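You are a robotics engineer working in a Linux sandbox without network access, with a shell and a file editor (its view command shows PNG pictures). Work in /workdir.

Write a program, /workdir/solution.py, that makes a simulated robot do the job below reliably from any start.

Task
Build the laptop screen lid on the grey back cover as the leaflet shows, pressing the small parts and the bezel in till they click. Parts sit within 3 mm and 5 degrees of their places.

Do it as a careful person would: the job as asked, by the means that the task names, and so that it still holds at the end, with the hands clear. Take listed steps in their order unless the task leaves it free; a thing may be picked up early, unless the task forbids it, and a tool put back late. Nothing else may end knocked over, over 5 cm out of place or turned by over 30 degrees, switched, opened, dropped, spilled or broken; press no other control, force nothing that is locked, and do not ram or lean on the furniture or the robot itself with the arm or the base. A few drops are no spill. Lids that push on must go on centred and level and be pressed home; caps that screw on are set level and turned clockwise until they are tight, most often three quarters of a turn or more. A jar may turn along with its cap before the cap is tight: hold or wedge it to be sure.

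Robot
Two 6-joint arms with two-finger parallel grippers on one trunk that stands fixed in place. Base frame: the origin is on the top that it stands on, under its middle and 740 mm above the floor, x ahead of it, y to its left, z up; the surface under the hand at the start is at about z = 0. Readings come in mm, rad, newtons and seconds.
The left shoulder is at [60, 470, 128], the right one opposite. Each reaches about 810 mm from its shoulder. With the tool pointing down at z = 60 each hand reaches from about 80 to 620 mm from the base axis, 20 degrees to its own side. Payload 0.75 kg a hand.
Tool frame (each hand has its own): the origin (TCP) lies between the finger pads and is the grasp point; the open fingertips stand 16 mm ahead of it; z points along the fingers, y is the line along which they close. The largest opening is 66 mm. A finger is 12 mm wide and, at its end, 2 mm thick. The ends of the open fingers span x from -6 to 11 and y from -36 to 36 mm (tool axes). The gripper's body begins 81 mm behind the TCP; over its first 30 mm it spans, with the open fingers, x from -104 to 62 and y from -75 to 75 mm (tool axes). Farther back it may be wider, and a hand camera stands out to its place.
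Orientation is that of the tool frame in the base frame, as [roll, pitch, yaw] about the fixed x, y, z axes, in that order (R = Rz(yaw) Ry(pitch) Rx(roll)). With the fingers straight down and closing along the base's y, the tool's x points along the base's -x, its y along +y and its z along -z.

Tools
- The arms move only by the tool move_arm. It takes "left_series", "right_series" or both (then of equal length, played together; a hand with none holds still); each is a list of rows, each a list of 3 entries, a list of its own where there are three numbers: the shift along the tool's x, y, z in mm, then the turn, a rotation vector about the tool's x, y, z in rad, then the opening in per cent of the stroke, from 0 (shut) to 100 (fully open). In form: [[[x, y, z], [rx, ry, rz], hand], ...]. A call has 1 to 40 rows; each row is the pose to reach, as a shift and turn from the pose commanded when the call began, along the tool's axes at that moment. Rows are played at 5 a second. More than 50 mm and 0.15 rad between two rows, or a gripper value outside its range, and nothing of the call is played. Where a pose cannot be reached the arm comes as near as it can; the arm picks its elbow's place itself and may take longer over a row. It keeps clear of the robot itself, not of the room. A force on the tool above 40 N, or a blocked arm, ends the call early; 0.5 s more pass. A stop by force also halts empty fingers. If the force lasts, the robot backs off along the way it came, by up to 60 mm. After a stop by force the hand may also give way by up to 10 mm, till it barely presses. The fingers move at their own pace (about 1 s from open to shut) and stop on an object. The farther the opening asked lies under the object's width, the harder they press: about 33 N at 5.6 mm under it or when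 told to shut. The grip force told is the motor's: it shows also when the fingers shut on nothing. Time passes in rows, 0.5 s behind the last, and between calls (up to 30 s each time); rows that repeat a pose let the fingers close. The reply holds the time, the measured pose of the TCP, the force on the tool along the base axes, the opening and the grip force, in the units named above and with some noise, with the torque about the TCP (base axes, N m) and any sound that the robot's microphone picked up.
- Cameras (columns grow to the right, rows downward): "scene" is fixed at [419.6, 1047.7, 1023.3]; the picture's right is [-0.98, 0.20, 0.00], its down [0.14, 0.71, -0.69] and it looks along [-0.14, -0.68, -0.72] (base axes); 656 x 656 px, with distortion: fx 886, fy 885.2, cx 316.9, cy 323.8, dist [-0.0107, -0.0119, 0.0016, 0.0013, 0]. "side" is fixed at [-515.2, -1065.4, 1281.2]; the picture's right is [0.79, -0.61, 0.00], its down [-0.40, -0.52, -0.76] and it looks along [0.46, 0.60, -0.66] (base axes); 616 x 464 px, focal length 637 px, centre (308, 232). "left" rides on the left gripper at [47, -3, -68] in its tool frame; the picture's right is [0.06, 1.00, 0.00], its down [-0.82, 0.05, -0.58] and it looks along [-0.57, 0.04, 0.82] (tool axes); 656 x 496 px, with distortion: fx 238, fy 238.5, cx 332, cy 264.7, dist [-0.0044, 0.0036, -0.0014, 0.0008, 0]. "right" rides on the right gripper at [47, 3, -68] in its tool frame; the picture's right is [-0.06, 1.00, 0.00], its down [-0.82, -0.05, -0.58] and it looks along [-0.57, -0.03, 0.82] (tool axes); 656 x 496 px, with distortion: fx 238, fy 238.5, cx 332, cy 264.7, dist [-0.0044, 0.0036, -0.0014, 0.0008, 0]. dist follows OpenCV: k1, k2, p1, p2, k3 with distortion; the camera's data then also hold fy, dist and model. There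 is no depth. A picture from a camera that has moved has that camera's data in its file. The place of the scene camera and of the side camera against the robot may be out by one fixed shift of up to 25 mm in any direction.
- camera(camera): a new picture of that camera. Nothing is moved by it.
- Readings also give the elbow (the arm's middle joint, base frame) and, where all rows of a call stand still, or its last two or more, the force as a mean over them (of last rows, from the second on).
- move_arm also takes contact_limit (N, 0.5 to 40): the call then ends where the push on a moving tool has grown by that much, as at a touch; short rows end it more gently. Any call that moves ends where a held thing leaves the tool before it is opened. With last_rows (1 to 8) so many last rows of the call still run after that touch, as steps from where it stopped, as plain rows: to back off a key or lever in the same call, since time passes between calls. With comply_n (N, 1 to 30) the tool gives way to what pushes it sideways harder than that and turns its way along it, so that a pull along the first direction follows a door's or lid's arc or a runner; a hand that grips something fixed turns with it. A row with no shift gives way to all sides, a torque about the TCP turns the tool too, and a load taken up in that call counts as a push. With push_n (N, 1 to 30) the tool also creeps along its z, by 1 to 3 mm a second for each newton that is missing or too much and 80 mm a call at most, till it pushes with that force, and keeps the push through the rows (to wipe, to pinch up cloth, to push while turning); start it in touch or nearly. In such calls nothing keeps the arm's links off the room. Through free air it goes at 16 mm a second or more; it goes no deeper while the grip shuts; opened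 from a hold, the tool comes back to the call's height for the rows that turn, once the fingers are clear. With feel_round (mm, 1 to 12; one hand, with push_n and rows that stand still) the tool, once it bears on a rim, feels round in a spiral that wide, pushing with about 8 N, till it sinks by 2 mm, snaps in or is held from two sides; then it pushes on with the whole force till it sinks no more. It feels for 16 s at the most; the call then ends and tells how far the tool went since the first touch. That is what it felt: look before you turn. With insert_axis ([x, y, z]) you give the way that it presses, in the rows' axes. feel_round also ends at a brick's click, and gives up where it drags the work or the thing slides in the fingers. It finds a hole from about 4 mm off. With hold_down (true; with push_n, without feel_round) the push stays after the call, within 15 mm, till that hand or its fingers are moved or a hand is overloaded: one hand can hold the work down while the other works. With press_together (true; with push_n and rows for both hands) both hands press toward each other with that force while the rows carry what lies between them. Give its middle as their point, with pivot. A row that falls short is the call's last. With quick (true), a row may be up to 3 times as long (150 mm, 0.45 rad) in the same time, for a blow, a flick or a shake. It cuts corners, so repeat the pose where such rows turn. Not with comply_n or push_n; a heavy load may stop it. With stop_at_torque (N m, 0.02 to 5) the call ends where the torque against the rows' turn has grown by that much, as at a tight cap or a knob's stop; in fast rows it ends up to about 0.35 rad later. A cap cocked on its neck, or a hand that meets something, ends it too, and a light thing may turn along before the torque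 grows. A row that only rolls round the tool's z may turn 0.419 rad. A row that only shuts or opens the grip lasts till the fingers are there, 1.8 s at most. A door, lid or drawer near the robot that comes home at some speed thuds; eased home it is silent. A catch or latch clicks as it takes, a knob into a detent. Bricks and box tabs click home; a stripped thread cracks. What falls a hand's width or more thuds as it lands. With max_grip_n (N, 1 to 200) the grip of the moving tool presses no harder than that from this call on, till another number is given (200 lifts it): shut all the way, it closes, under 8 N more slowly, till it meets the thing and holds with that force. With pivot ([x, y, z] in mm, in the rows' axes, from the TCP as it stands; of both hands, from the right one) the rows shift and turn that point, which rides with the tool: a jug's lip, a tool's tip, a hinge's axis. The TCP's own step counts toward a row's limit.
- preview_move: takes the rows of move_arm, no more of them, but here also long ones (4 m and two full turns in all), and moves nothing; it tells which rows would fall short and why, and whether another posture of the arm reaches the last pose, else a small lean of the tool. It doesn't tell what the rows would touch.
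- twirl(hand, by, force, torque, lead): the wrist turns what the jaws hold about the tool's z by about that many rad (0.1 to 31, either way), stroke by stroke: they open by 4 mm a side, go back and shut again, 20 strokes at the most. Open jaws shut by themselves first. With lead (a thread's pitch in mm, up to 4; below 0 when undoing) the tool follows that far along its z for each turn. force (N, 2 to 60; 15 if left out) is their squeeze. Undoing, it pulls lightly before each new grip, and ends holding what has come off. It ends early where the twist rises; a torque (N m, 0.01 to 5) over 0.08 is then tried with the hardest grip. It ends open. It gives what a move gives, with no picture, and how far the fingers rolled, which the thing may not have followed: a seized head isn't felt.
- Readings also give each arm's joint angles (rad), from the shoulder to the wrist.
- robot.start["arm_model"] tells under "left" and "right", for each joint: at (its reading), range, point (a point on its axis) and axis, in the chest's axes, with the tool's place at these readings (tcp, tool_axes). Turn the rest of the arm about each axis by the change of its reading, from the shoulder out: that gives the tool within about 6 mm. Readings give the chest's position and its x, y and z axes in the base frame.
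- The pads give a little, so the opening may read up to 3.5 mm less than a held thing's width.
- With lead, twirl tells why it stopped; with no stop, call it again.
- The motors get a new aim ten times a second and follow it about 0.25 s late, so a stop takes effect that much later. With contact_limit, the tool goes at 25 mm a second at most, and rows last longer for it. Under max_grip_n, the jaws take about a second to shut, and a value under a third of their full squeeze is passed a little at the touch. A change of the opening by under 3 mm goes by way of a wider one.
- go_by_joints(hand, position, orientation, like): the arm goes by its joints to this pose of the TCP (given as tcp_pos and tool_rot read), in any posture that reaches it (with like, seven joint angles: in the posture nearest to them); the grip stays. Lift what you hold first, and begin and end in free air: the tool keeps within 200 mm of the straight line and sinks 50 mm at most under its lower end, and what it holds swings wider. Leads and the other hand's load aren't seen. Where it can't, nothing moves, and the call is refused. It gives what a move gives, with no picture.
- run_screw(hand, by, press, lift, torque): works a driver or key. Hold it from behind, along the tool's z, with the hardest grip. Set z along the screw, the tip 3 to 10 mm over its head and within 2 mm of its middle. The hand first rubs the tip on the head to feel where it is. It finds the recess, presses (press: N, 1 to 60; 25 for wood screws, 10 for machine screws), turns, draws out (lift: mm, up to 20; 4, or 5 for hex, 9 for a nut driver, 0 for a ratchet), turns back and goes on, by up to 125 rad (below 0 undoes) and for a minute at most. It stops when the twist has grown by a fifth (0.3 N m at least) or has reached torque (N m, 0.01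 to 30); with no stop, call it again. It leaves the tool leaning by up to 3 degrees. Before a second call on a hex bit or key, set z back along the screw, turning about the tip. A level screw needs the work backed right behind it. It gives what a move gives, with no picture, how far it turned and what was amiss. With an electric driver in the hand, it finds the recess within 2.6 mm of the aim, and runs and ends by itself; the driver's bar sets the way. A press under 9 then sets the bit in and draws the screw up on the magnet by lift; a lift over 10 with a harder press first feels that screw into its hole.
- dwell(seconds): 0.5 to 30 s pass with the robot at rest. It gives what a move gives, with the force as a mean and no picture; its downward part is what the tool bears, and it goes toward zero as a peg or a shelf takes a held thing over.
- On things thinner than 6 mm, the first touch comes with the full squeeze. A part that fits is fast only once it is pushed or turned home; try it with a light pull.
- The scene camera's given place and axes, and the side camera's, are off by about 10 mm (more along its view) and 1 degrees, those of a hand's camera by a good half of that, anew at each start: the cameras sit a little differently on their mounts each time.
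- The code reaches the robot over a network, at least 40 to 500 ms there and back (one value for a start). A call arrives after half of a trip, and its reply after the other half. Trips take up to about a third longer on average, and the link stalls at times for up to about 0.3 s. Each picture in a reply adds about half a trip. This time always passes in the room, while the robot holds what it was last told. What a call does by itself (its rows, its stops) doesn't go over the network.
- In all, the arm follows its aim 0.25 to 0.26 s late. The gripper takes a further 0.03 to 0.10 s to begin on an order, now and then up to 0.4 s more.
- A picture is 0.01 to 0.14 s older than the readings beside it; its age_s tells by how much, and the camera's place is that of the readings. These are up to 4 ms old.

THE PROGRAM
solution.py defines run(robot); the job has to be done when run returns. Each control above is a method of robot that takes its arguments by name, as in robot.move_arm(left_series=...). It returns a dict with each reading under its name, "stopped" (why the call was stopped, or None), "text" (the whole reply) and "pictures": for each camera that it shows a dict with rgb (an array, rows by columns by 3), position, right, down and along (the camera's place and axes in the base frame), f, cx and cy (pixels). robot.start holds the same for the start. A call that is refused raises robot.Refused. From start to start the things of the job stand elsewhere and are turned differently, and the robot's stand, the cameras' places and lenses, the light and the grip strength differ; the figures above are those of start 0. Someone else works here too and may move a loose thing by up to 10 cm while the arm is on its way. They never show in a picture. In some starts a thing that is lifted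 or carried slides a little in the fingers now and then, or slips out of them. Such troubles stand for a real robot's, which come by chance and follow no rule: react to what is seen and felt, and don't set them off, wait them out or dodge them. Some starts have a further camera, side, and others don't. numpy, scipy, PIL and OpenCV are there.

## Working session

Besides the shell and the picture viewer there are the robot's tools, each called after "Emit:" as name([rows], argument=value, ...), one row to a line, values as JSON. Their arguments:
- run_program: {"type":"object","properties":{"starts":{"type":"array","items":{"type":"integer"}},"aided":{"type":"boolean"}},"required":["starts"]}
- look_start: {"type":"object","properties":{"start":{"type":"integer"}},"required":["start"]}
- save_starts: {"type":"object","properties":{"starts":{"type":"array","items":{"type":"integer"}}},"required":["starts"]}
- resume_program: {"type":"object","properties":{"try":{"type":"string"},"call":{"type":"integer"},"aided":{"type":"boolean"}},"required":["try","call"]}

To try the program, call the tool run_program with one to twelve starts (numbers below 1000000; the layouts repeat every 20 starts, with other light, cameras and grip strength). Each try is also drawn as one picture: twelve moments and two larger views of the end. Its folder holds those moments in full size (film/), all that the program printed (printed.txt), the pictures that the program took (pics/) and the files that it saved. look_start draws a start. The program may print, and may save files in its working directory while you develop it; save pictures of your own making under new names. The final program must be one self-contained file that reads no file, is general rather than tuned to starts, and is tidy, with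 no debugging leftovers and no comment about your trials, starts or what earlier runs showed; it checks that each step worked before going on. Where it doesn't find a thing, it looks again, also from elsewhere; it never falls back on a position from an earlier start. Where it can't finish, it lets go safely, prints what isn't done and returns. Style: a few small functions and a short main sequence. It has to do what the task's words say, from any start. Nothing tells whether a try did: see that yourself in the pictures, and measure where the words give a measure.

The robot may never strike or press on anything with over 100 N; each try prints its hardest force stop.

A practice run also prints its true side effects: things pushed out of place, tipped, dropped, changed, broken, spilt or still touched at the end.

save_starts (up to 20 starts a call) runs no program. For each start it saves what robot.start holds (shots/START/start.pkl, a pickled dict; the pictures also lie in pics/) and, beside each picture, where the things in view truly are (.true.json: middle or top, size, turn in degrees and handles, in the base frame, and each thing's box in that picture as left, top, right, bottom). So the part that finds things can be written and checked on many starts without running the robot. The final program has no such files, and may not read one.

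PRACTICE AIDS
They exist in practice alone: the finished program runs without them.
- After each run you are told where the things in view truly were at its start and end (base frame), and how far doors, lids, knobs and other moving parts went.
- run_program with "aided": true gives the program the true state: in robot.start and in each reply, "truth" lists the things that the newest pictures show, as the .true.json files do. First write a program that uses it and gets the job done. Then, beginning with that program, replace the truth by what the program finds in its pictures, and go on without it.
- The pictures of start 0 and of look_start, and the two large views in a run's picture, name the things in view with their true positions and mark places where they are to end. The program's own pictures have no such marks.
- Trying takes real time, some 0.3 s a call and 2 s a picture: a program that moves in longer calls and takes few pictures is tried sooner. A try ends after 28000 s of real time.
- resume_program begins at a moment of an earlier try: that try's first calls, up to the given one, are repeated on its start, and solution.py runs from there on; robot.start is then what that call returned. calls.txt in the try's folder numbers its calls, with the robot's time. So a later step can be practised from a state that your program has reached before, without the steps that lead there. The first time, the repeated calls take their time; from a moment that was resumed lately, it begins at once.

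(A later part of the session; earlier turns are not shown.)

```bash
cd /workdir && ls runs | tail -15 && wc -l src/* && grep -E "== move|PRINT|ATTITUDE| loose " runs/040_start11/out.txt | tail -60 | cut -c1-220
```

```text
039_start18
039_start3
039_start5
039_start8
039_start9
040_start1
040_start10
040_start11
040_start14
040_start18
040_start3
040_start5
040_start7
040_start8
040_start9
    16 src/00_head.py
    70 src/10_geometry.py
    45 src/25_view.py
   215 src/30_fit.py
   108 src/35_things.py
   108 src/40_kinematics.py
    49 src/42_room.py
   209 src/45_arm.py
   168 src/50_search.py
   218 src/60_bench.py
   131 src/65_survey.py
   116 src/70_plan.py
   317 src/80_handling.py
   306 src/90_job.py
  2076 total
[718 1377s] loose [702, 704, 706] bumper -167,-102 3.7~2; bumper -110,-244 3.0~1; cap -95,-198 1.9~1; cap 100,-130 1.4~133; cap 96,130 1.3~206; cap 35,-139 1.0~79; long bar 102,-368 3.7; long bar -69,-365 2.7; short bar 
[718 1377s] == move cap right 16.4 grasp [  2.   -0.    7.1   0.   38.  180. ] from [ 217.3 -148.6   -0.1   -0.     0.     0.2] to [ 229.  -159.6    3.3    0.    76.    -0.1]
[720 1389s] loose [720] bumper -167,-102 3.7~2; bumper -110,-244 3.0~1; cap -95,-198 1.9~1; cap 100,-130 1.4~133; cap 96,130 1.3~206; cap 35,-139 1.0~79; long bar 102,-368 3.7; long bar -69,-365 2.7; short bar -70,346 2.
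[720 1389s] ATTITUDE cap 1 [0.43, 0.43, 0.37]
[720 1389s] PRINT the cap is not where it was seen
[722 1397s] loose [722] bumper -166,-99 3.7~1; bumper -112,-242 3.0~2; cap 100,-130 1.4~133; cap -97,-197 1.3~0; cap 96,130 1.3~206; cap 35,-139 1.0~79; long bar 99,-365 3.7; long bar -69,-365 2.7; short bar -70,346 2.1;
[724 1401s] loose [724] bumper -166,-99 3.7~1; bumper -113,-242 3.0~3; cap 100,-130 1.4~133; cap -97,-197 1.3~0; cap 96,130 1.3~206; cap 35,-139 1.0~79; long bar 99,-365 3.7; long bar -69,-365 2.7; short bar -70,346 2.1;
[726 1408s] loose [726] bumper -166,-100 3.7~0; bumper -112,-243 3.0~1; cap -96,-197 1.5~1; cap 100,-130 1.4~133; cap 96,130 1.3~206; cap 35,-139 1.0~79; long bar 99,-365 3.7; long bar -70,-368 2.7; short bar -70,346 2.1
[745 1437s] loose [729, 731, 733] bumper -166,-100 3.7~0; bumper -111,-244 3.0~0; cap -95,-198 1.8~1; cap 100,-130 1.4~133; cap 96,130 1.3~206; cap 111,-141 1.2~137; cap 35,-139 1.0~79; long bar 99,-365 3.7; long bar -70
[745 1437s] == move cap right 26.3 grasp [0.  0.  4.6 0.  0.  0. ] from [423.9 -91.5  -0.1   0.   -0.    5.3] to [142.9   0.    0.    0.    0.   -0.1]
[748 1449s] loose [748] bumper -166,-100 3.7~0; bumper -111,-244 3.0~0; cap -95,-198 1.8~1; cap 100,-130 1.4~133; cap 96,130 1.3~206; cap 111,-141 1.2~137; cap 35,-139 1.0~79; long bar 99,-365 3.7; long bar -70,-368 2.7;
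[748 1449s] PRINT the cap is not where it was seen
[750 1452s] loose [750] bumper -166,-100 3.7~0; bumper -111,-244 3.0~0; cap -95,-198 1.8~1; cap 100,-130 1.4~133; cap 96,130 1.3~206; cap 35,-139 1.0~79; long bar 99,-365 3.7; long bar -70,-368 2.7; short bar -70,346 2.1
[752 1456s] loose [752] bumper -166,-100 3.7~0; bumper -112,-244 3.0~1; cap -97,-198 2.0~1; cap 100,-130 1.4~133; cap 96,130 1.3~206; cap 35,-139 1.0~79; long bar 99,-365 3.7; long bar -70,-368 2.7; short bar -70,346 2.1
[754 1462s] loose [754] bumper -166,-100 3.7~0; bumper -112,-244 3.0~1; cap -97,-198 2.0~1; cap 100,-130 1.4~133; cap 96,130 1.3~206; cap 35,-139 1.0~79; long bar 99,-365 3.7; long bar -70,-368 2.7; short bar -70,346 2.1
[773 1491s] loose [757, 759, 761] bumper -166,-100 3.7~0; bumper -111,-244 3.0~1; cap -95,-198 2.0~1; cap 100,-130 1.4~133; cap 96,130 1.3~206; cap 35,-139 1.0~79; long bar 99,-365 3.7; long bar -70,-368 2.7; short bar -
[792 1524s] loose [776, 778, 780] bumper -167,-101 3.7~2; bumper -111,-244 3.0~0; cap -96,-199 2.0~1; cap 100,-130 1.4~133; cap 96,130 1.3~206; cap 35,-139 1.0~79; long bar 101,-373 3.7; long bar -70,-364 2.7; short bar 
[811 1560s] loose [795, 797, 799] bumper -166,-99 3.7~1; bumper -111,-242 3.0~2; cap -96,-198 2.0~0; cap 100,-130 1.4~133; cap 96,130 1.3~206; cap 35,-139 1.0~79; cap -95,-5 1.0~86; long bar 101,-373 3.7; long bar -70,-3
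[811 1560s] == move cap left 13.1 grasp [  0.    0.    4.6   0.    0.  180. ] from [217.4  44.6  18.   -0.    0.   -0.3] to [202.4 161.5  12.    0.    0.   -0.1]
[813 1568s] loose [813] bumper -166,-99 3.7~1; bumper -111,-242 3.0~2; cap -96,-198 2.0~0; cap 100,-130 1.4~133; cap 96,130 1.3~206; cap 35,-139 1.0~79; cap -95,-5 1.0~86; long bar 101,-373 3.7; long bar -70,-366 2.7; sh
[820 1577s] PRINT the cap is not in the fingers as it should be
[825 1586s] loose [825] bumper -167,-99 3.7~1; bumper -113,-242 3.0~3; cap -97,-198 2.0~1; cap 100,-130 1.4~133; cap 96,130 1.3~206; cap 35,-139 1.0~79; long bar 101,-373 3.7; long bar -70,-366 2.7; short bar -71,346 2.2
[827 1590s] loose [827] bumper -166,-100 3.7~0; bumper -112,-242 3.0~2; cap -97,-197 2.0~0; cap 100,-130 1.4~133; cap 96,130 1.3~206; cap 35,-139 1.0~79; long bar 101,-373 3.7; long bar -70,-366 2.7; short bar -71,346 2.
[829 1597s] loose [829] bumper -167,-99 3.7~1; bumper -112,-242 3.0~2; cap -97,-197 2.0~0; cap 100,-130 1.4~133; cap 96,130 1.3~206; cap 35,-139 1.0~79; long bar 101,-373 3.7; long bar -70,-366 2.7; short bar -71,346 2.2
[847 1626s] loose [831, 833, 835] bumper -167,-99 3.7~1; bumper -110,-244 3.0~1; cap -95,-198 2.0~1; cap 100,-130 1.4~133; cap 96,130 1.3~206; cap 35,-139 1.0~79; long bar 101,-373 3.7; long bar -70,-366 2.7; short bar -
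[866 1658s] loose [850, 852, 854] bumper -167,-101 3.7~2; bumper -111,-243 3.0~1; cap -97,-198 2.0~1; cap 100,-130 1.4~133; cap 96,130 1.3~206; cap 35,-139 1.0~79; long bar 101,-375 3.7; long bar -70,-365 2.7; short bar 
[885 1692s] loose [869, 871, 873] bumper -166,-100 3.7~0; bumper -111,-243 3.0~1; cap -96,-198 2.0~0; cap 100,-130 1.4~133; cap 96,130 1.3~206; cap 35,-139 1.0~79; long bar 101,-375 3.7; long bar -71,-366 2.7; short bar 
[904 1726s] loose [888, 890, 892] bumper -165,-101 3.7~1; bumper -111,-244 3.0~0; cap -96,-198 2.0~1; cap 100,-130 1.4~133; cap 96,130 1.3~206; cap 35,-139 1.0~79; long bar -70,-364 4.1; long bar 100,-362 4.1; short bar 
[904 1726s] == move cap right 21.5 grasp [  2.   -0.    7.1   0.   38.  180. ] from [ 216.2 -149.    -0.1    0.    -0.    -0.7] to [ 229.  -159.6    3.3    0.    76.    -0.1]
[906 1734s] loose [906] bumper -165,-101 3.7~1; bumper -111,-244 3.0~0; cap -96,-198 2.0~1; cap 100,-130 1.4~133; cap 96,130 1.3~206; cap 35,-139 1.0~79; long bar -70,-364 4.1; long bar 100,-362 4.1; short bar -71,345 2.
[906 1734s] ATTITUDE cap 1 [0.43, 0.45, 0.37]
[906 1734s] PRINT the cap is not where it was seen
[908 1740s] loose [908] bumper -166,-99 3.7~1; bumper -112,-242 3.0~2; cap 100,-130 1.4~133; cap 96,130 1.3~206; cap -97,-197 1.3~0; cap 35,-139 1.0~79; long bar -70,-364 4.1; long bar 99,-365 4.1; short bar -71,345 2.2;
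[910 1744s] loose [910] bumper -165,-100 3.7~1; bumper -113,-242 3.0~3; cap 100,-130 1.4~133; cap 96,130 1.3~206; cap -97,-197 1.3~0; cap 35,-139 1.0~79; long bar -70,-364 4.1; long bar 99,-365 4.1; short bar -71,345 2.2
[912 1750s] loose [912] bumper -166,-100 3.7~0; bumper -112,-243 3.0~1; cap -96,-197 1.4~1; cap 100,-130 1.4~133; cap 96,130 1.3~206; cap 35,-139 1.0~79; long bar -70,-367 4.1; long bar 99,-365 4.1; short bar -71,345 2.2
[915 1758s] loose [915] bumper -167,-99 3.7~1; bumper -112,-243 3.0~1; cap -96,-197 1.4~1; cap 100,-130 1.4~133; cap 96,130 1.3~206; cap 35,-139 1.0~79; long bar -70,-367 4.1; long bar 99,-365 4.1; short bar -71,345 2.2;
[917 1763s] loose [917] bumper -167,-99 3.7~1; bumper -112,-243 3.0~1; cap -96,-197 1.4~1; cap 100,-130 1.4~133; cap 96,130 1.3~206; cap 35,-139 1.0~79; long bar -70,-367 4.1; long bar 99,-365 4.1; short bar -71,345 2.2;
[919 1769s] loose [919] bumper -166,-98 3.7~2; bumper -112,-243 3.0~2; cap -97,-207 1.4~9; cap 100,-130 1.4~133; cap -96,-6 1.4~85; cap 96,130 1.3~206; cap 35,-139 1.0~79; long bar -70,-367 4.1; long bar 99,-365 4.1; sho
[919 1769s] == move cap left 26.9 grasp [0.  0.  4.6 0.  0.  0. ] from [216.8  43.7   9.4  -0.   -0.  174.9] to [202.4 161.5  12.    0.    0.   -0.1]
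[921 1773s] loose [921] bumper -166,-98 3.7~2; bumper -112,-243 3.0~2; cap -97,-207 1.4~9; cap 100,-130 1.4~133; cap -96,-6 1.4~85; cap 96,130 1.3~206; cap 35,-139 1.0~79; long bar -70,-367 4.1; long bar 99,-365 4.1; sho
[921 1773s] PRINT the cap is not where it was seen
[923 1778s] loose [923] bumper -166,-99 3.7~1; bumper -113,-243 3.0~2; cap -97,-198 1.9~1; cap 100,-130 1.4~133; cap 96,130 1.3~206; cap 35,-139 1.0~79; long bar -70,-367 4.1; long bar 99,-365 4.1; short bar -71,345 2.2;
[925 1782s] loose [925] bumper -166,-100 3.7~0; bumper -112,-242 3.0~2; cap -97,-206 1.9~8; cap 100,-130 1.4~133; cap 96,130 1.3~206; cap 35,-139 1.0~79; long bar -70,-367 4.1; long bar 99,-365 4.1; short bar -71,345 2.2
[927 1788s] loose [927] bumper -167,-99 3.7~1; bumper -112,-242 3.0~2; cap -97,-206 1.9~8; cap 100,-130 1.4~133; cap 96,130 1.3~206; cap 35,-139 1.0~79; long bar -70,-367 4.1; long bar 99,-365 4.1; short bar -71,345 2.2;
[945 1818s] loose [929, 931, 933] bumper -167,-99 3.7~1; bumper -111,-244 3.0~0; cap -95,-198 1.9~1; cap 100,-130 1.4~133; cap 96,130 1.3~206; cap 35,-139 1.0~79; cap 58,142 1.0~170; long bar -70,-367 4.1; long bar 99,-3
[945 1818s] == move cap left 32.5 grasp [0.  0.  4.6 0.  0.  0. ] from [371.3 190.7   5.7  -0.   -0.   87.3] to [202.4 161.5  12.    0.    0.   -0.1]
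[947 1824s] loose [947] bumper -167,-99 3.7~1; bumper -111,-244 3.0~0; cap -95,-198 1.9~1; cap 96,130 1.5~206; cap 100,-130 1.4~133; cap 35,-139 1.0~79; cap 58,142 1.0~170; long bar -70,-367 4.1; long bar 99,-365 4.1; sh
[951 1831s] PRINT the fingers met something over the cap
[952 1833s] == move cap left 33.3 grasp [0.  0.  4.6 0.  0.  0. ] from [409.5 178.8   5.4   0.1  -0.4 178.8] to [202.4 161.5  12.    0.    0.   -0.1]
[954 1841s] loose [954] bumper -167,-99 3.7~1; bumper -111,-244 3.0~0; cap -95,-198 1.9~1; cap 96,130 1.5~206; cap 100,-130 1.4~133; cap 35,-139 1.0~79; cap 58,140 1.0~169; long bar -70,-367 4.1; long bar 99,-365 4.1; sh
[958 1848s] PRINT the fingers met something over the cap
[977 1880s] loose [961, 963, 965] bumper -167,-99 3.7~1; bumper -111,-243 3.0~1; cap -96,-198 1.9~0; cap 96,130 1.5~206; cap 100,-130 1.4~133; cap 35,-139 1.0~79; cap 58,140 1.0~169; long bar -70,-367 4.1; long bar 99,-3
[996 1912s] loose [980, 982, 984] bumper -168,-101 3.7~2; bumper -111,-243 3.0~1; cap -96,-198 1.9~0; cap 96,130 1.5~206; cap 100,-130 1.4~133; cap 35,-139 1.0~79; cap 58,140 1.0~169; long bar -70,-365 4.1; long bar 100,
[1015 1947s] loose [999, 1001, 1003] bumper -166,-100 3.7~0; bumper -111,-243 3.0~1; cap -95,-198 1.9~1; cap 96,130 1.5~206; cap 100,-130 1.4~133; cap 35,-139 1.0~79; cap 58,140 1.0~169; cap -95,-4 1.0~86; long bar -70,-
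[1034 1980s] loose [1018, 1020, 1022] bumper -165,-100 3.7~1; bumper -110,-244 3.0~1; cap -95,-198 2.0~1; cap 96,130 1.5~206; cap 100,-130 1.4~133; cap 35,-139 1.0~79; cap 58,140 1.0~169; cap -95,-4 1.0~86; long bar -70,
[1034 1980s] == move cap right 26.7 grasp [  2.    0.    7.1   0.  -38.    0. ] from [ 217.7 -148.7   -0.3    0.     0.    -0.3] to [ 229.  -159.6    3.3    0.    76.    -0.1]
[1036 1989s] loose [1036] bumper -165,-100 3.7~1; bumper -111,-246 3.0~2; cap -95,-198 2.0~1; cap 96,130 1.5~206; cap 100,-130 1.4~133; cap 35,-139 1.0~79; cap 58,140 1.0~169; cap -95,-4 1.0~86; long bar -70,-363 4.1; lo
[1036 1989s] ATTITUDE cap 1 [0.75, 0.9, 0.69]
[1050 2014s] PRINT the cap could not be fitted
[1051 2017s] PRINT not fitted: cap, bumper, bumper
```

```bash
cd /workdir && cat src/90_job.py
```

```text
# ---------------------------------------------------------------- the job

SEATS = {'left hinge': [(-89.3, 112, FLOOR)], 'right hinge': [(-89.3, -112, FLOOR)],
         'panel': [(3, 0, FLOOR + 3)], 'bezel': [(0, 0, FLOOR + .1)],
         **{kind: part[3] for kind, part in SMALL_PARTS.items()}}


def approach(bench, thing, goals):
    """Plans the thing's move, hovers over it and plans again with what is seen from there."""
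    move = plan_move(bench, thing, goals)
    for _ in range(4):
        if not move or thing_on_top(bench, thing, move):
            return move
        #> say('== move', thing.kind, move.arm.side, round(move.cost, 1), 'grasp', showp(move.grasp), 'from', showp(thing.pose), 'to', showp(move.goal))
        bench.move, move.arm.opening = move, move.width + 26
        bench.go(move.arm, pose(UP * HOVER) @ thing.pose @ move.grasp)
        find_again(bench, move.arm, thing)
        move = plan_move(bench, thing, goals, move.arm)
        if move and hovers_over(move.arm, thing.pose @ move.grasp):
            return move
    raise Trouble(f'the hand did not get over the {thing.kind}')


def set_aside(bench, thing, goals):
    """Takes the thing to one of the (pose, cost) goals on the bench, or else moves what lies on it."""
    move = approach(bench, thing, goals)
    large = thing_on_top(bench, thing, move)
    if large:
        return clear_away(bench, large, [thing.points()])
    if not move:
        thing.clarity *= .75
        raise Trouble(f'the {thing.kind} cannot be set aside')
    pick(bench, move)
    put_down(bench, move.goal)


def roll_over(bench, part):
    """Tips a small part on to its next long side, or takes it to where that can be done."""
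    width, _, height = part.shape.size
    middle = height / 2 * UP
    tipping = nudge(np.array([0, 0, (width - height) / 2 + 1, 0, rad(2 * STEEPEST), 0]), middle)
    spots = [(spot, cost + tipping_cost(bench, part, spot, tipping))
             for s in BOTH for spot, cost in spots_aside(bench, part, bench.nest.place + [-100, s * 220, 0], 50, [])]
    goals = [(spot, cost + 15) for spot, cost in spots]
    if not bench.is_over_lid(part.place) and tipping_cost(bench, part, part.pose, tipping) < min(cost for _, cost in spots) + 8:
        goals += [(spot @ tipping, cost) for spot, cost in spots]
    set_aside(bench, part, goals)
    if tilt_of(part.pose) > rad(45):
        part.pose, part.rolls = flat(*carry(part.pose, middle)[:2], 0, yaw_of(part.pose)), abs(part.rolls - 1)
        bench.failed = []


def doubt_attitude(bench, part):
    """A small part that keeps failing in its seat may lie the wrong way up, though that does not show."""
    part.rolls = 1 if part.kind == 'bumper' else 2 * (part.kind in bench.fallen)
    bench.fallen.add(part.kind)
    bench.misfits, bench.pressings, bench.failed = 1, 1, []


def clear_away(bench, large, points):
    """Moves the loose panel to a bare place beside the work, or shifts the bezel till the points are uncovered."""
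    was = large.place
    first_place, _ = bench.covered.setdefault(large.kind, (was, large.footprint()))
    if large.kind == 'bezel':
        goals = spots_aside(bench, large, np.r_[first_place[:2], 8], 105, [(group, 12 / len(points)) for group in points])
    else:
        arm = min(bench.arms, key=lambda arm: arm.sign * sum(bezel.place[1] for bezel in bench.sightings('bezel')))
        centre = bench.nest.place + [0, arm.sign * 560, 0]
        tops = [TopView(view_from_above(bench, centre + [x, 0, 0], 300), 5, 1.5, []) for x in (-110, 90)]
        clutter = np.unique(np.vstack([top.places[top.clutter()] for top in tops]) // 15, axis=0) * 15 + 7.5
        clutter = clutter[large.gaps(clutter) > 20]
        strange = np.unique(clutter[~bench.holds_place(clutter)] // 30, axis=0) * 30
        bench.strange = np.c_[strange + [15, 15, 45], np.full(len(strange), 20)]
        goals = spots_aside(bench, large, centre, 120, [(clutter, 10)])
    set_aside(bench, large, goals)
    bench.clues.append(was)


def look_under(bench, large, kind):
    """Moves the panel or the bezel off the ground that it has covered all along, and looks there for that kind."""
    first_place, points = bench.covered.get(large.kind, (large.place, large.footprint()))
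    points = points[large.gaps(points) < 8]
    bench.covered[large.kind] = first_place, points
    if len(points) and not bench.credible(kind):
        clear_away(bench, large, points[::len(points) // 40 + 1, None])
        follow_clues(bench, kind)


def find(bench, kind):
    """The clearest sighting of a kind. If there is none it looks again, also under the panel and the bezel."""
    follow_clues(bench, kind, ORDER[len(bench.built):].count(kind))
    look_everywhere(bench, kind, 1)
    for cover_up in ('panel', 'bezel', 'bezel'):
        for large in bench.sightings(cover_up):
            look_under(bench, large, kind)
    look_everywhere(bench, kind, -1)
    if not bench.credible(kind):
        bench.astray.add(kind)
        bench.fallen.add(kind)
        bench.clues.append(bench.nest.place)
    if not bench.sightings(kind):
        bench.searches += 1
        raise Trouble(f'no {kind} was found')
    return (bench.credible(kind) or bench.sightings(kind))[0]


def free_seats(bench, thing):
    """The (pose, cost) goals that are still open to a thing; small parts go in either way round."""
    def taken(seat, things):
        return any(other is not thing and other.kind == thing.kind and norm(other.place - seat[:3, 3]) < 25 for other in things)

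    seats = [bench.nest.pose @ pose(seat) for seat in SEATS[thing.kind]]
    return [(seat @ flat(0, 0, 0, yaw), 20 * taken(seat, bench.loose)) for seat in seats if not taken(seat, bench.built)
            for yaw in ((0, np.pi) if thing.kind in SMALL_PARTS else (0,))]


def small_part_sits(bench, view, thing, goal):
    """Its seat's edges are so like its own that a fit far from the seat counts only if it is much the better one."""
    others = [body for body in bench.bodies() if body is not thing]
    near = Thing(thing.kind, thing.pose, spread_of(.8, .7, .01, .025))
    least = max(near.measure(view, others, 3, (6, 3), .6).score + .2, .63)
    thing.spread, play = spread_of(3, 1, .04, .25), 2.5
    if thing.measure(view, others, 16, least=least).score < least and not bench.clicked():
        play = .7 + SMALL_PARTS[thing.kind][0] / 30 + .4 * bench.misfits  # pressed on a rib, it would topple
        if norm((near.place - thing.place)[:2]) > play:
            thing.pose = near.pose
    miss = difference(thing.pose, goal)
    #> say('SITS', thing.kind, round(least - .2, 2), show(miss)); note_truth(bench, thing)
    return norm(miss[:2]) < play and miss[2] < 4.5 and abs(miss[5]) < rad(4)


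def sits_in(bench, arm, thing, goal):
    """Looks whether the thing, just let go, lies in its seat."""
    arm.grip(WIDEST)
    thing.pose, thing.spread = pose(UP * .7) @ goal, spread_of(2, 2.5, .02, .02)
    views = look_at_seat(bench, arm, thing.kind)
    if thing.kind in SMALL_PARTS:
        return small_part_sits(bench, views[0], thing, goal)
    score = bench.measure(thing, views, 8)
    miss = difference(thing.pose, goal)
    #> say('SITS', thing.kind, round(score, 2), show(miss)); note_truth(bench, thing)
    if thing.kind == 'panel':  # it gives no click, so nothing else tells that it rests on a rib
        return score > .4 and abs(miss[:2]).max() < 1.8 and miss[2] < 1 + .3 * bench.misfits and tilt_of(thing.pose) < rad(1)
    play = min(1 + .4 * bench.misfits, 2.5) if thing.kind == 'bezel' else 2.5
    return score > .35 and norm(miss[:2]) < play and miss[2] < 4.5 and abs(miss[5]) < rad(4)


def square_up(bench, thing, goal):
    """Sets a part straight that has clicked in askew, by shutting the fingers on it."""
    for _ in range(2):
        thing.pose = goal
        arm = grip_in_seat(bench, thing)
        lower(bench, goal, (1,))
        let_go(bench)
        if sits_in(bench, arm, thing, goal):
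            return
    print(f'the {thing.kind} has clicked in but looks askew')


def pressing_points(kind):
    """The points of a thing that are pressed, one after the other, till it clicks. The panel only lies in its place."""
    if kind in SMALL_PARTS:
        length, _, height, _ = SMALL_PARTS[kind]
        return [(0, y, height) for y in ([0, length / 4, -length / 4] if length > 20 else [0, 0])]
    all_round = [(x, y, 9) for x, y in ((-86, 0), (89, 30), (0, 137), (0, -137), (-86, 0))]
    return {'panel': [], 'bezel': all_round}.get(kind, [(0, 0, 1.7)] * 2)


def press_home(bench, move):
    """Checks that the thing lies in its seat, and presses on it till it has clicked."""
    thing, goal, seating = move.thing, move.goal, SEATINGS[move.thing.kind]
    bench.misfits += 1
    if not sits_in(bench, move.arm, thing, goal):
        if not bench.clicked():
            raise Trouble(f'the {thing.kind} does not sit in its seat')
        if thing.kind in SMALL_PARTS:
            square_up(bench, thing, goal)
    if thing.kind == 'panel':  # it has no catch, so it counts as clicked where it lies
        bench.sounds.append('snap')
    bench.pressings += 1
    for point in pressing_points(thing.kind):
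        if bench.clicked():
            break
        height = press_on(bench, carry(goal, point), seating)
        #> note_truth(bench, thing)
        thing.pose = pose(UP * max(height, .7)) @ goal
        if height > seating.proud and not bench.clicked():
            raise Trouble(f'the {thing.kind} stands proud of its seat')
        if 'snap' in bench.sounds:
            break
    if 'snap' not in bench.sounds:
        raise Trouble(f'the {thing.kind} did not click')
    thing.pose = goal
    bench.strike_off(thing)
    bench.built.append(thing)
    bench.move = None


def tug(bench, hinge):
    """Levers a hinge under the bezel home, by a light pull on the leaf that sticks out."""
    arm, clicks = grip_in_seat(bench, Thing('hinge leaf', hinge.pose)), bench.clicks()
    for _ in range(3):
        if not bench.clicked() and bench.clicks() <= clicks:
            arm.glide(pose(UP * 1.6) @ arm.tips(), .2)
            #> say('tug', hinge.kind, show(difference(arm.tips() @ bench.hold.grip, hinge.pose)), arm.reply[arm.side + '_force'])
    arm.grip(arm.width + 6)
    let_go(bench)


def mend(bench):
    """If a pop is left unanswered, a part has come out again: sets those that can be got at home, the nearest first."""
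    covered = bench.built[:ORDER.index('bezel')] if len(bench.built) > ORDER.index('bezel') else []
    suspects = sorted((thing for thing in bench.built if thing not in covered or 'hinge' in thing.kind),
                      key=lambda thing: norm(thing.place - bench.built[-1].place))
    for thing in 2 * suspects[:2] + 2 * suspects:
        bench.failed = []
        if bench.clicked():
            return
        if thing in covered:
            attempt(bench, tug, thing)
        elif thing.kind != 'panel':
            attempt(bench, press_on, carry(thing.pose, pressing_points(thing.kind)[0]), SEATINGS[thing.kind])


def put_in(bench, move):
    pick(bench, move)
    touch_down(bench, move.goal)
    let_go(bench)
    press_home(bench, move)


def work_on(bench, kind):
    """One step toward fitting a thing of that kind: clears the way, rights it, hands it across, or fits it."""
    for move in bench.failed[-1:]:
        if bench.clicked() and move.thing.kind == kind and norm(move.thing.place - move.goal[:3, 3]) < 12:
            return press_home(bench, move)
        if move.thing.kind in SMALL_PARTS and bench.misfits + bench.pressings > 3:
            doubt_attitude(bench, move.thing)
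    bench.sounds[:] = ['pop'] * -bench.clicks()
    for large in bench.sightings(*LARGE):
        if large.kind != kind and bench.nest.gaps(large.points(200)).min() < 15:
            return clear_away(bench, large, [bench.nest.points()])
    thing = find(bench, kind)
    move = approach(bench, thing, free_seats(bench, thing))
    large = thing_on_top(bench, thing, move)
    if large:
        clear_away(bench, large, [thing.points()])
    elif thing.rolls:
        roll_over(bench, thing)
    elif move:
        put_in(bench, move)
    else:
        between_arms = np.r_[bench.nest.place[0] - 170, 0, 0]
        set_aside(bench, thing, spots_aside(bench, thing, between_arms, 70, []))


def fit(bench, kind):
    """Fits one thing of that kind, starting afresh after each trouble."""
    count, bench.failed = len(bench.built), []
    bench.misfits = bench.pressings = bench.searches = 0
    bench.sounds.clear()
    for _ in range(18):
        failures = len(bench.failed)
        attempt(bench, work_on, kind)
        if len(bench.built) > count:
            return
        if bench.searches > 3:
            break
        if len(bench.failed) > failures and not bench.clicked():
            attempt(bench, look_over)
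    raise Trouble(f'the {kind} could not be fitted')


def withdraw(bench, arm):
    """Takes the hand away from the work. What it could not put back, it first lets straight down."""
    if bench.hold and bench.hold.arm is arm:
        with contextlib.suppress(Trouble):
            arm.sink()
        let_go(bench)
    bench.park(arm)


def build(bench):
    if not attempt(bench, get_to_know):
        get_to_know(bench)
    for kind in ORDER[len(bench.built):]:
        #> say('=====', kind); checkpoint(bench)
        fit(bench, kind)
        mend(bench)
        if not bench.clicked():
            print(f'a part came unclicked as the {kind} went in, and could not be set home again')


def run(robot):
    #> robot = Logged(robot)
    bench = Bench(robot)
    #> DBG.bench = bench
    for step, *arguments in [(build,)] + [(withdraw, arm) for arm in bench.arms]:
        try:
            step(bench, *arguments)
        except (Trouble, robot.Refused) as trouble:
            print(trouble)
        #> except Exception as e: say(traceback.format_exc()); print('CRASH', repr(e))
    if len(bench.built) < len(ORDER):
        print('not fitted:', ', '.join(ORDER[len(bench.built):]))
    #> finish(bench)
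```

```bash
cd /workdir && cat src/80_handling.py
```

```text
# ---------------------------------------------------------------- picking, putting and pressing

# How a kind is put in: the height over its seat where it first touches, the forces with which it is pressed in
# the grip, one after the other till it snaps, those for the shut fingertips if it has not, and the height that
# these feel at which it must be resting on something else.
Seating = collections.namedtuple('Seating', 'touch forces pokes proud')
SEATINGS = collections.defaultdict(lambda: Seating(1.5, (2,), (0, 3, 6, 10), 4), {
    'left hinge': Seating(6, (1.5,), (0, 3, 6, 10), 4.5), 'right hinge': Seating(6, (1.5,), (0, 3, 6, 10), 4.5),
    'panel': Seating(2.5, (3,), (), 0), 'bezel': Seating(2, (3,), (3, 7, 10, 13), 4.5),
    'cap': Seating(5.5, (2, 4), (0, 2, 4), 3), 'bumper': Seating(4.2, (3,), (0, 3, 6, 10), 3)})
GRASP_TOLERANCE = np.array([1, 1, .7, .02, .02, .02])
LINE_UP = 6.  # how far over its first touch a thing is lined up


class Hold:
    """A thing between the fingers of an arm."""

    def __init__(self, move):
        self.arm, self.thing, self.grasp, self.width, self.origin = move.arm, move.thing, move.grasp, move.width, move.thing.pose
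        grip = inv(self.arm.tips()) @ self.origin
        # the closing fingers centre the thing and square it up
        held = grip @ move.grasp
        squaring = np.cross(held[:3, 1], [0, 1, 0]) * (self.thing.kind not in LARGE)
        self.grip = nudge(np.r_[0, -held[1, 3], 0, squaring], held[:3, 3]) @ grip

    def follow(self):
        self.thing.pose = self.arm.tips() @ self.grip

    def points(self, count):
        """Points all over the thing, in the tips' frame."""
        return carry(self.grip @ inv(self.thing.pose), self.thing.points(count))

    def is_empty(self):
        return self.arm.width < max(self.width - 3.5, .35)

    def check(self):
        if self.is_empty() or self.arm.width > self.width + 2.5:
            raise Trouble(f'the {self.thing.kind} is not in the fingers as it should be')

    def fit(self, bench, views, give, tries):
        """The score and the grip that the views show, if the thing may have moved by so much along the tips' axes."""
        self.follow()
        tips = self.arm.tips()
        axes = np.kron(np.eye(2), tips[:3, :3]) * give
        self.thing.spread = spread_of(.05, .05, .001, .001)
        self.thing.loosen(axes @ axes.T, tips[:3, 3])
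        return bench.measure(self.thing, views, tries), inv(tips) @ self.thing.pose

    def measure(self, bench, views, may_have_slid=True):
        """Sees in the views how the thing sits in the fingers now."""
        self.check()
        if self.thing.kind in SMALL_PARTS:  # too small to tell its tilt
            give, slide = [.8, .3, .15, .003, .003, .012], [4, .3, .15, .003, .003, .012]
        elif self.thing.kind in LARGE:
            give, slide = [1.5, .5, .5, .03, .03, .012], [6, 1, 2, .08, .1, .025]
        else:
            give, slide = [1, .3, .3, .012, .03, .015], [3, .5, 1, .03, .1, .03]
        score, grip = self.fit(bench, views, give, 3)
        if self.thing.kind in SMALL_PARTS and bench.is_over_lid(self.thing.place):
            score, grip = score + .1, self.grip  # the lid's edges behind it would draw it aside
        if may_have_slid and score < .6:
            slid_score, slid_grip = self.fit(bench, views, slide, 12)
            grip = slid_grip if slid_score > max(score + .17, .5) else grip
            #> grip is slid_grip and say('SLID', round(score, 2), round(slid_score, 2), show(difference(grip, self.grip)))
        self.grip = grip
        self.follow()
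        #> note_truth(bench, self.thing)


def leeway(bench, thing, across):
    """How far off a thing at rest may be from where it was seen."""
    if thing.kind in LARGE:
        return spread_of(across, .5, .006, .02)
    return spread_of(across * .6, .7, .02, .05) if bench.is_over_lid(thing.place) else spread_of(across, .2, .004, .05)


def tell_attitude(bench, view, thing):
    """Tells from a close view which way up a part on the bench lies, as far as that shows."""
    def merit(rolls):
        guess = Thing(thing.kind, thing.pose, leeway(bench, thing, 3), rolls=rolls)
        return guess.measure(view, others, 6).score + (.1 * (rolls == thing.rolls) if rolls else .06)

    others = [body for body in bench.bodies() if body is not thing]
    options = [rolls for _, rolls in bench.attitudes(thing.kind)]
    if len(options) > 1 and not bench.is_over_lid(thing.place):
        #> say('ATTITUDE', thing.kind, thing.rolls, np.round([merit(rolls) for rolls in options], 2).tolist()); note_truth(bench, thing)
        thing.rolls = max(options, key=merit)


def find_again(bench, arm, thing):
    """Finds the thing from where the hand hovers now. It may have been moved since it was last seen."""
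    view, before = bench.look(arm), thing.pose
    bench.check_large(view)
    bench.notice([view])
    tell_attitude(bench, view, thing)
    recognised, thing.spread = thing.pose is not before, leeway(bench, thing, 4)
    least = .3 if thing.kind in SMALL_PARTS and bench.is_over_lid(thing.place) else .4 if thing.rolls else .5
    if thing in bench.loose and thing.measure(view, bench.bodies(), 6).score < least and not recognised:
        bench.forget(thing)
    if thing not in bench.loose:
        raise Trouble(f'the {thing.kind} is not where it was seen')


def close_on(bench, move):
    """Brings the open fingers exactly beside the thing and shuts them."""
    arm, tips = move.arm, move.thing.pose @ move.grasp
    arm.settle(tips, GRASP_TOLERANCE, 6)
    #> say('at grasp', show(difference(tips, arm.tips())), 'bias', arm.bias * 1e3)
    if not arm.settle(tips, 2.3 * GRASP_TOLERANCE, 3):
        raise Trouble(f'the fingers did not get down beside the {move.thing.kind}')
    bench.hold = Hold(move)
    arm.grip(0)
    #> say('width', arm.width)
    bench.hold.check()


def pick(bench, move):
    """Grips the thing that the hand hovers over, and lifts it."""
    arm, thing, snaps = move.arm, move.thing, bench.sounds.count('snap')
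    bench.move, arm.opening, tips = move, move.opening, thing.pose @ move.grasp
    arm.glide(pose(UP * 3) @ tips, .3)
    arm.settle(tips, 2 * GRASP_TOLERANCE, 3)
    if arm.tips()[2, 3] > tips[2, 3] + 4:
        raise Trouble(f'the fingers met something over the {thing.kind}')
    thing.spread = leeway(bench, thing, 2)
    if thing.measure(bench.look(arm), bench.bodies(), 3).score < .25:
        bench.forget(thing)
        raise Trouble(f'the {thing.kind} is no longer between the fingers')
    close_on(bench, move)
    if bench.sounds.count('snap') > snaps:
        raise Trouble(f'the {thing.kind} clicked in as it was gripped')
    low = pose(UP * 15) @ arm.tips()
    arm.follow(arm.line(arm.tips(), low, bench.off_base(arm, low), pose(UP * 13) @ bench.off_base(arm, low)), .2)
    bench.hold.measure(bench, [bench.look(arm)])


def carry_over(bench, goal, height):
    hold = bench.hold
    bench.travel(hold.arm, pose(UP * height) @ goal @ inv(hold.grip), .45 if hold.thing.kind in LARGE else .8)
    hold.check()


def let_go(bench):
    """Takes the push off, opens the fingers a little and lifts them clear."""
    arm = bench.hold.arm
    arm.relax()
    bench.hold.follow()
    arm.grip(arm.width + 12)
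    bench.hold = None
    arm.glide(pose(UP * 32) @ arm.tips(), .3)


def lower(bench, goal, forces):
    """Lets the held thing down, and presses harder and harder till it snaps. Tells by how much it misses the goal."""
    hold = bench.hold
    depth = (hold.arm.tips() @ hold.grip @ hold.grasp)[2, 3] - (goal @ hold.grasp)[2, 3]
    for force in forces:
        hold.arm.press(max(depth, 0), force)
        #> say('press', force, show(difference(hold.arm.tips() @ hold.grip, goal)), hold.arm.reply[hold.arm.side + '_force'], hold.arm.width)
        depth = 0
        if bench.clicked():
            break
    hold.follow()
    return difference(hold.thing.pose, goal)


def put_down(bench, goal):
    """Sets the held thing down anywhere on the bench."""
    hold = bench.hold
    carry_over(bench, goal, 20)
    hold.arm.glide(pose(UP * 7) @ goal @ inv(hold.grip), .25)
    lower(bench, goal, (0, 2))
    let_go(bench)
    hold.thing.spread = spread_of(3, 3, .03, .03)
    if hold.thing.kind in LARGE:
        bench.check_large(bench.look(hold.arm))


def side_view_pose(bench, arm):
    """A pose from which the free hand sees its own end of the lid: from straight above, if the other leaves it room."""
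    for yaw, lean, eye in ((90, 15, (0, 145, 165)), (90, 25, (0, 205, 155)), (-90, -25, (0, 265, 155))):
        turn = rot_z(arm.sign * rad(yaw)) @ rot_y(rad(lean))
        tips = bench.nest.pose @ pose(np.multiply(eye, (1, arm.sign, 1)) - turn @ arm.mount[:3, 3], turn)
        if arm.reaches(tips) and bench.clearance(arm, [arm.joints_for(tips)]) > 20:
            break
    #> say('side view', yaw, lean, arm.reaches(tips), round(bench.clearance(arm, [arm.joints_for(tips)])))
    return tips


def look_at_seat(bench, arm, kind):
    """Views of a thing at its seat. A large one, which hides much of the lid, is also seen from the other hand."""
    return [bench.look(arm, kind != 'panel')] + ([bench.look(bench.other(arm), True)] if kind in LARGE else [])


def line_up(bench, goal):
    """Brings the held thing just over its seat, by nudging and looking in turn."""
    hold, kind = bench.hold, bench.hold.thing.kind
    arm, touch = hold.arm, pose(UP * SEATINGS[kind].touch) @ goal
    tolerance = np.array([.7, .7, 2, .014, .014, .005] if kind in LARGE else [.7, .7, 2.3, .03, .03, .02])
    views = look_at_seat(bench, arm, kind)
    hold.measure(bench, views, kind != 'cap')  # a black cap does not show against the bezel
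    far_end_missing = kind == 'bezel' and hold.thing.measure(views[1], bench.bodies(), least=1).score < .35
    if (far_end_missing and len(bench.failed) < 3) or not arm.reaches(goal @ inv(hold.grip)):
        raise Trouble(f'the {kind} hangs askew in the fingers')
    arm.glide(pose(UP * (LINE_UP + 1)) @ touch @ inv(hold.grip), .3)
    for number in range(6):
        arm.settle(touch, .8 * tolerance, 6, LINE_UP, hold.grip)
        views = look_at_seat(bench, arm, kind)
        if kind not in SMALL_PARTS:  # so near its seat, a small part's edges can't be told from the seat's
            hold.measure(bench, views, False)
        #> say('miss', show(difference(touch, hold.thing.pose))); kind in SMALL_PARTS and note_truth(bench, hold.thing)
        if arm.settle(touch, tolerance * (1.1 + number / 5), 0, LINE_UP, hold.grip):
            return
    raise Trouble(f'the {kind} could not be lined up')


def touch_down(bench, goal):
    """Sets the held thing in its seat. If it lands beside it or stays high, it is lifted and lined up anew."""
    hold, kind, aim = bench.hold, bench.hold.thing.kind, goal
    for number in range(4):
        carry_over(bench, goal, 25)
        if kind in LARGE and number == 0:
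            helper = bench.other(hold.arm)
            helper.opening = WIDEST
            bench.travel(helper, side_view_pose(bench, helper))
        line_up(bench, aim)
        miss = lower(bench, goal, (0,))
        #> say('TOUCH', kind, show(miss))
        centred = abs(miss[:2]).max() < (1.2 if kind in SMALL_PARTS else 1.6) + .2 * number
        if centred and not bench.clicked():
            miss = lower(bench, goal, SEATINGS[kind].forces)
        stays = kind != 'cap' or 'snap' in bench.sounds  # a loose cap would fall off its hinge
        if bench.clicked() or (stays and centred and abs(miss[:2]).max() < 3 and miss[2] < 4.5 + number):
            return
        aim = pose(np.r_[np.clip(-miss[:2] / 4, -.6, .6), 0]) @ aim
        hold.arm.glide(pose(UP * 3) @ hold.arm.tips(), .2)
        if bench.clicked():
            lower(bench, goal, (0,))
            return
    bench.pressings += 4
    raise Trouble(f'the {kind} does not go into its seat')


def grip_in_seat(bench, thing):
    """Shuts the fingers on a part that sits in the lid, and tells the arm that does."""
    move = plan_move(bench, thing, [(thing.pose, 0)])
    if not move:
        raise Trouble(f'the {thing.kind} cannot be gripped in its seat')
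    move.arm.opening = move.opening + 6
    bench.go(move.arm, pose(UP * 15) @ thing.pose @ move.grasp)
    bench.look(move.arm)
    close_on(bench, move)
    return move.arm


def press_on(bench, point, seating):
    """Presses on a point of a part with the shut fingertips, harder and harder till it has clicked.

    Tells how far over the point the tips stayed. A loose part that does not go down at a light push is not forced.
    """
    options = []
    for arm, yaw, lean in itertools.product(bench.arms, np.arange(4) * np.pi / 2, (0, .2, -.2, .4, -.4)):
        tips = pose(point, bench.nest.pose[:3, :3] @ rot_z(yaw) @ rot_y(lean)) @ pose((-5 * np.sign(lean), 0, 0))
        cost = reach_cost(arm, tips) + 5 * abs(lean) + norm(arm.joints_for(tips) - arm.joints) / 2
        options.append((cost + crowding_cost(bench, arm, tips, 0, bench.scenery), arm, tips))
    _, arm, tips = min(options, key=lambda option: option[0])
    arm.opening = 0
    bench.go(arm, pose(UP * 18) @ tips)
    bench.look(arm)
    arm.settle(tips, [1, 1, 3, .04, .04, .06], 6, 10)
    depth = arm.tips()[2, 3] - tips[2, 3]
    for force in seating.pokes:
        arm.press(max(depth, 0), force)
        #> say('poke', carry(inv(bench.nest.pose), point), force, show(difference(arm.tips(), tips)), arm.reply[arm.side + '_force'])
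        depth, height = 0, arm.tips()[2, 3] - tips[2, 3]
        if bench.clicked() or (height > seating.proud and force > seating.pokes[0]):
            break
    arm.relax()
    arm.glide(pose(UP * 28) @ arm.tips())
    return height


def back_off(bench):
    """After a trouble: takes the hands up from the work, and puts back what they still hold."""
    hold, move, bench.move = bench.hold, bench.move, None
    if move:
        bench.failed.append(move)
        if hold.is_empty() if hold else bench.is_over_lid(move.thing.place):
            bench.astray.add(move.thing.kind)
    if hold:
        hold.follow()
        if hold.is_empty():
            bench.forget(hold.thing)
            bench.fallen.add(hold.thing.kind)
        if norm(hold.thing.place - hold.origin[:3, 3]) < 8 or (bench.clicked() and not hold.is_empty()):
            let_go(bench)
        elif hold.is_empty():
            bench.hold = None
    for arm in bench.arms:
        arm.bias = np.zeros(6)
        if arm.tips()[2, 3] < 40:
            arm.glide(pose(UP * 35) @ arm.tips(), .3)
        if not arm.in_step:
            arm.resync()
    if bench.hold:
        put_down(bench, hold.origin)


def attempt(bench, action, *arguments):
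    """Carries out an action, and backs off if it runs into trouble. Tells whether it went through."""
    for number in range(5):
        try:
            back_off(bench) if number else action(bench, *arguments)
            return number == 0
        except Trouble as trouble:
            print(trouble)
    raise Trouble('the hands cannot be got clear')
```

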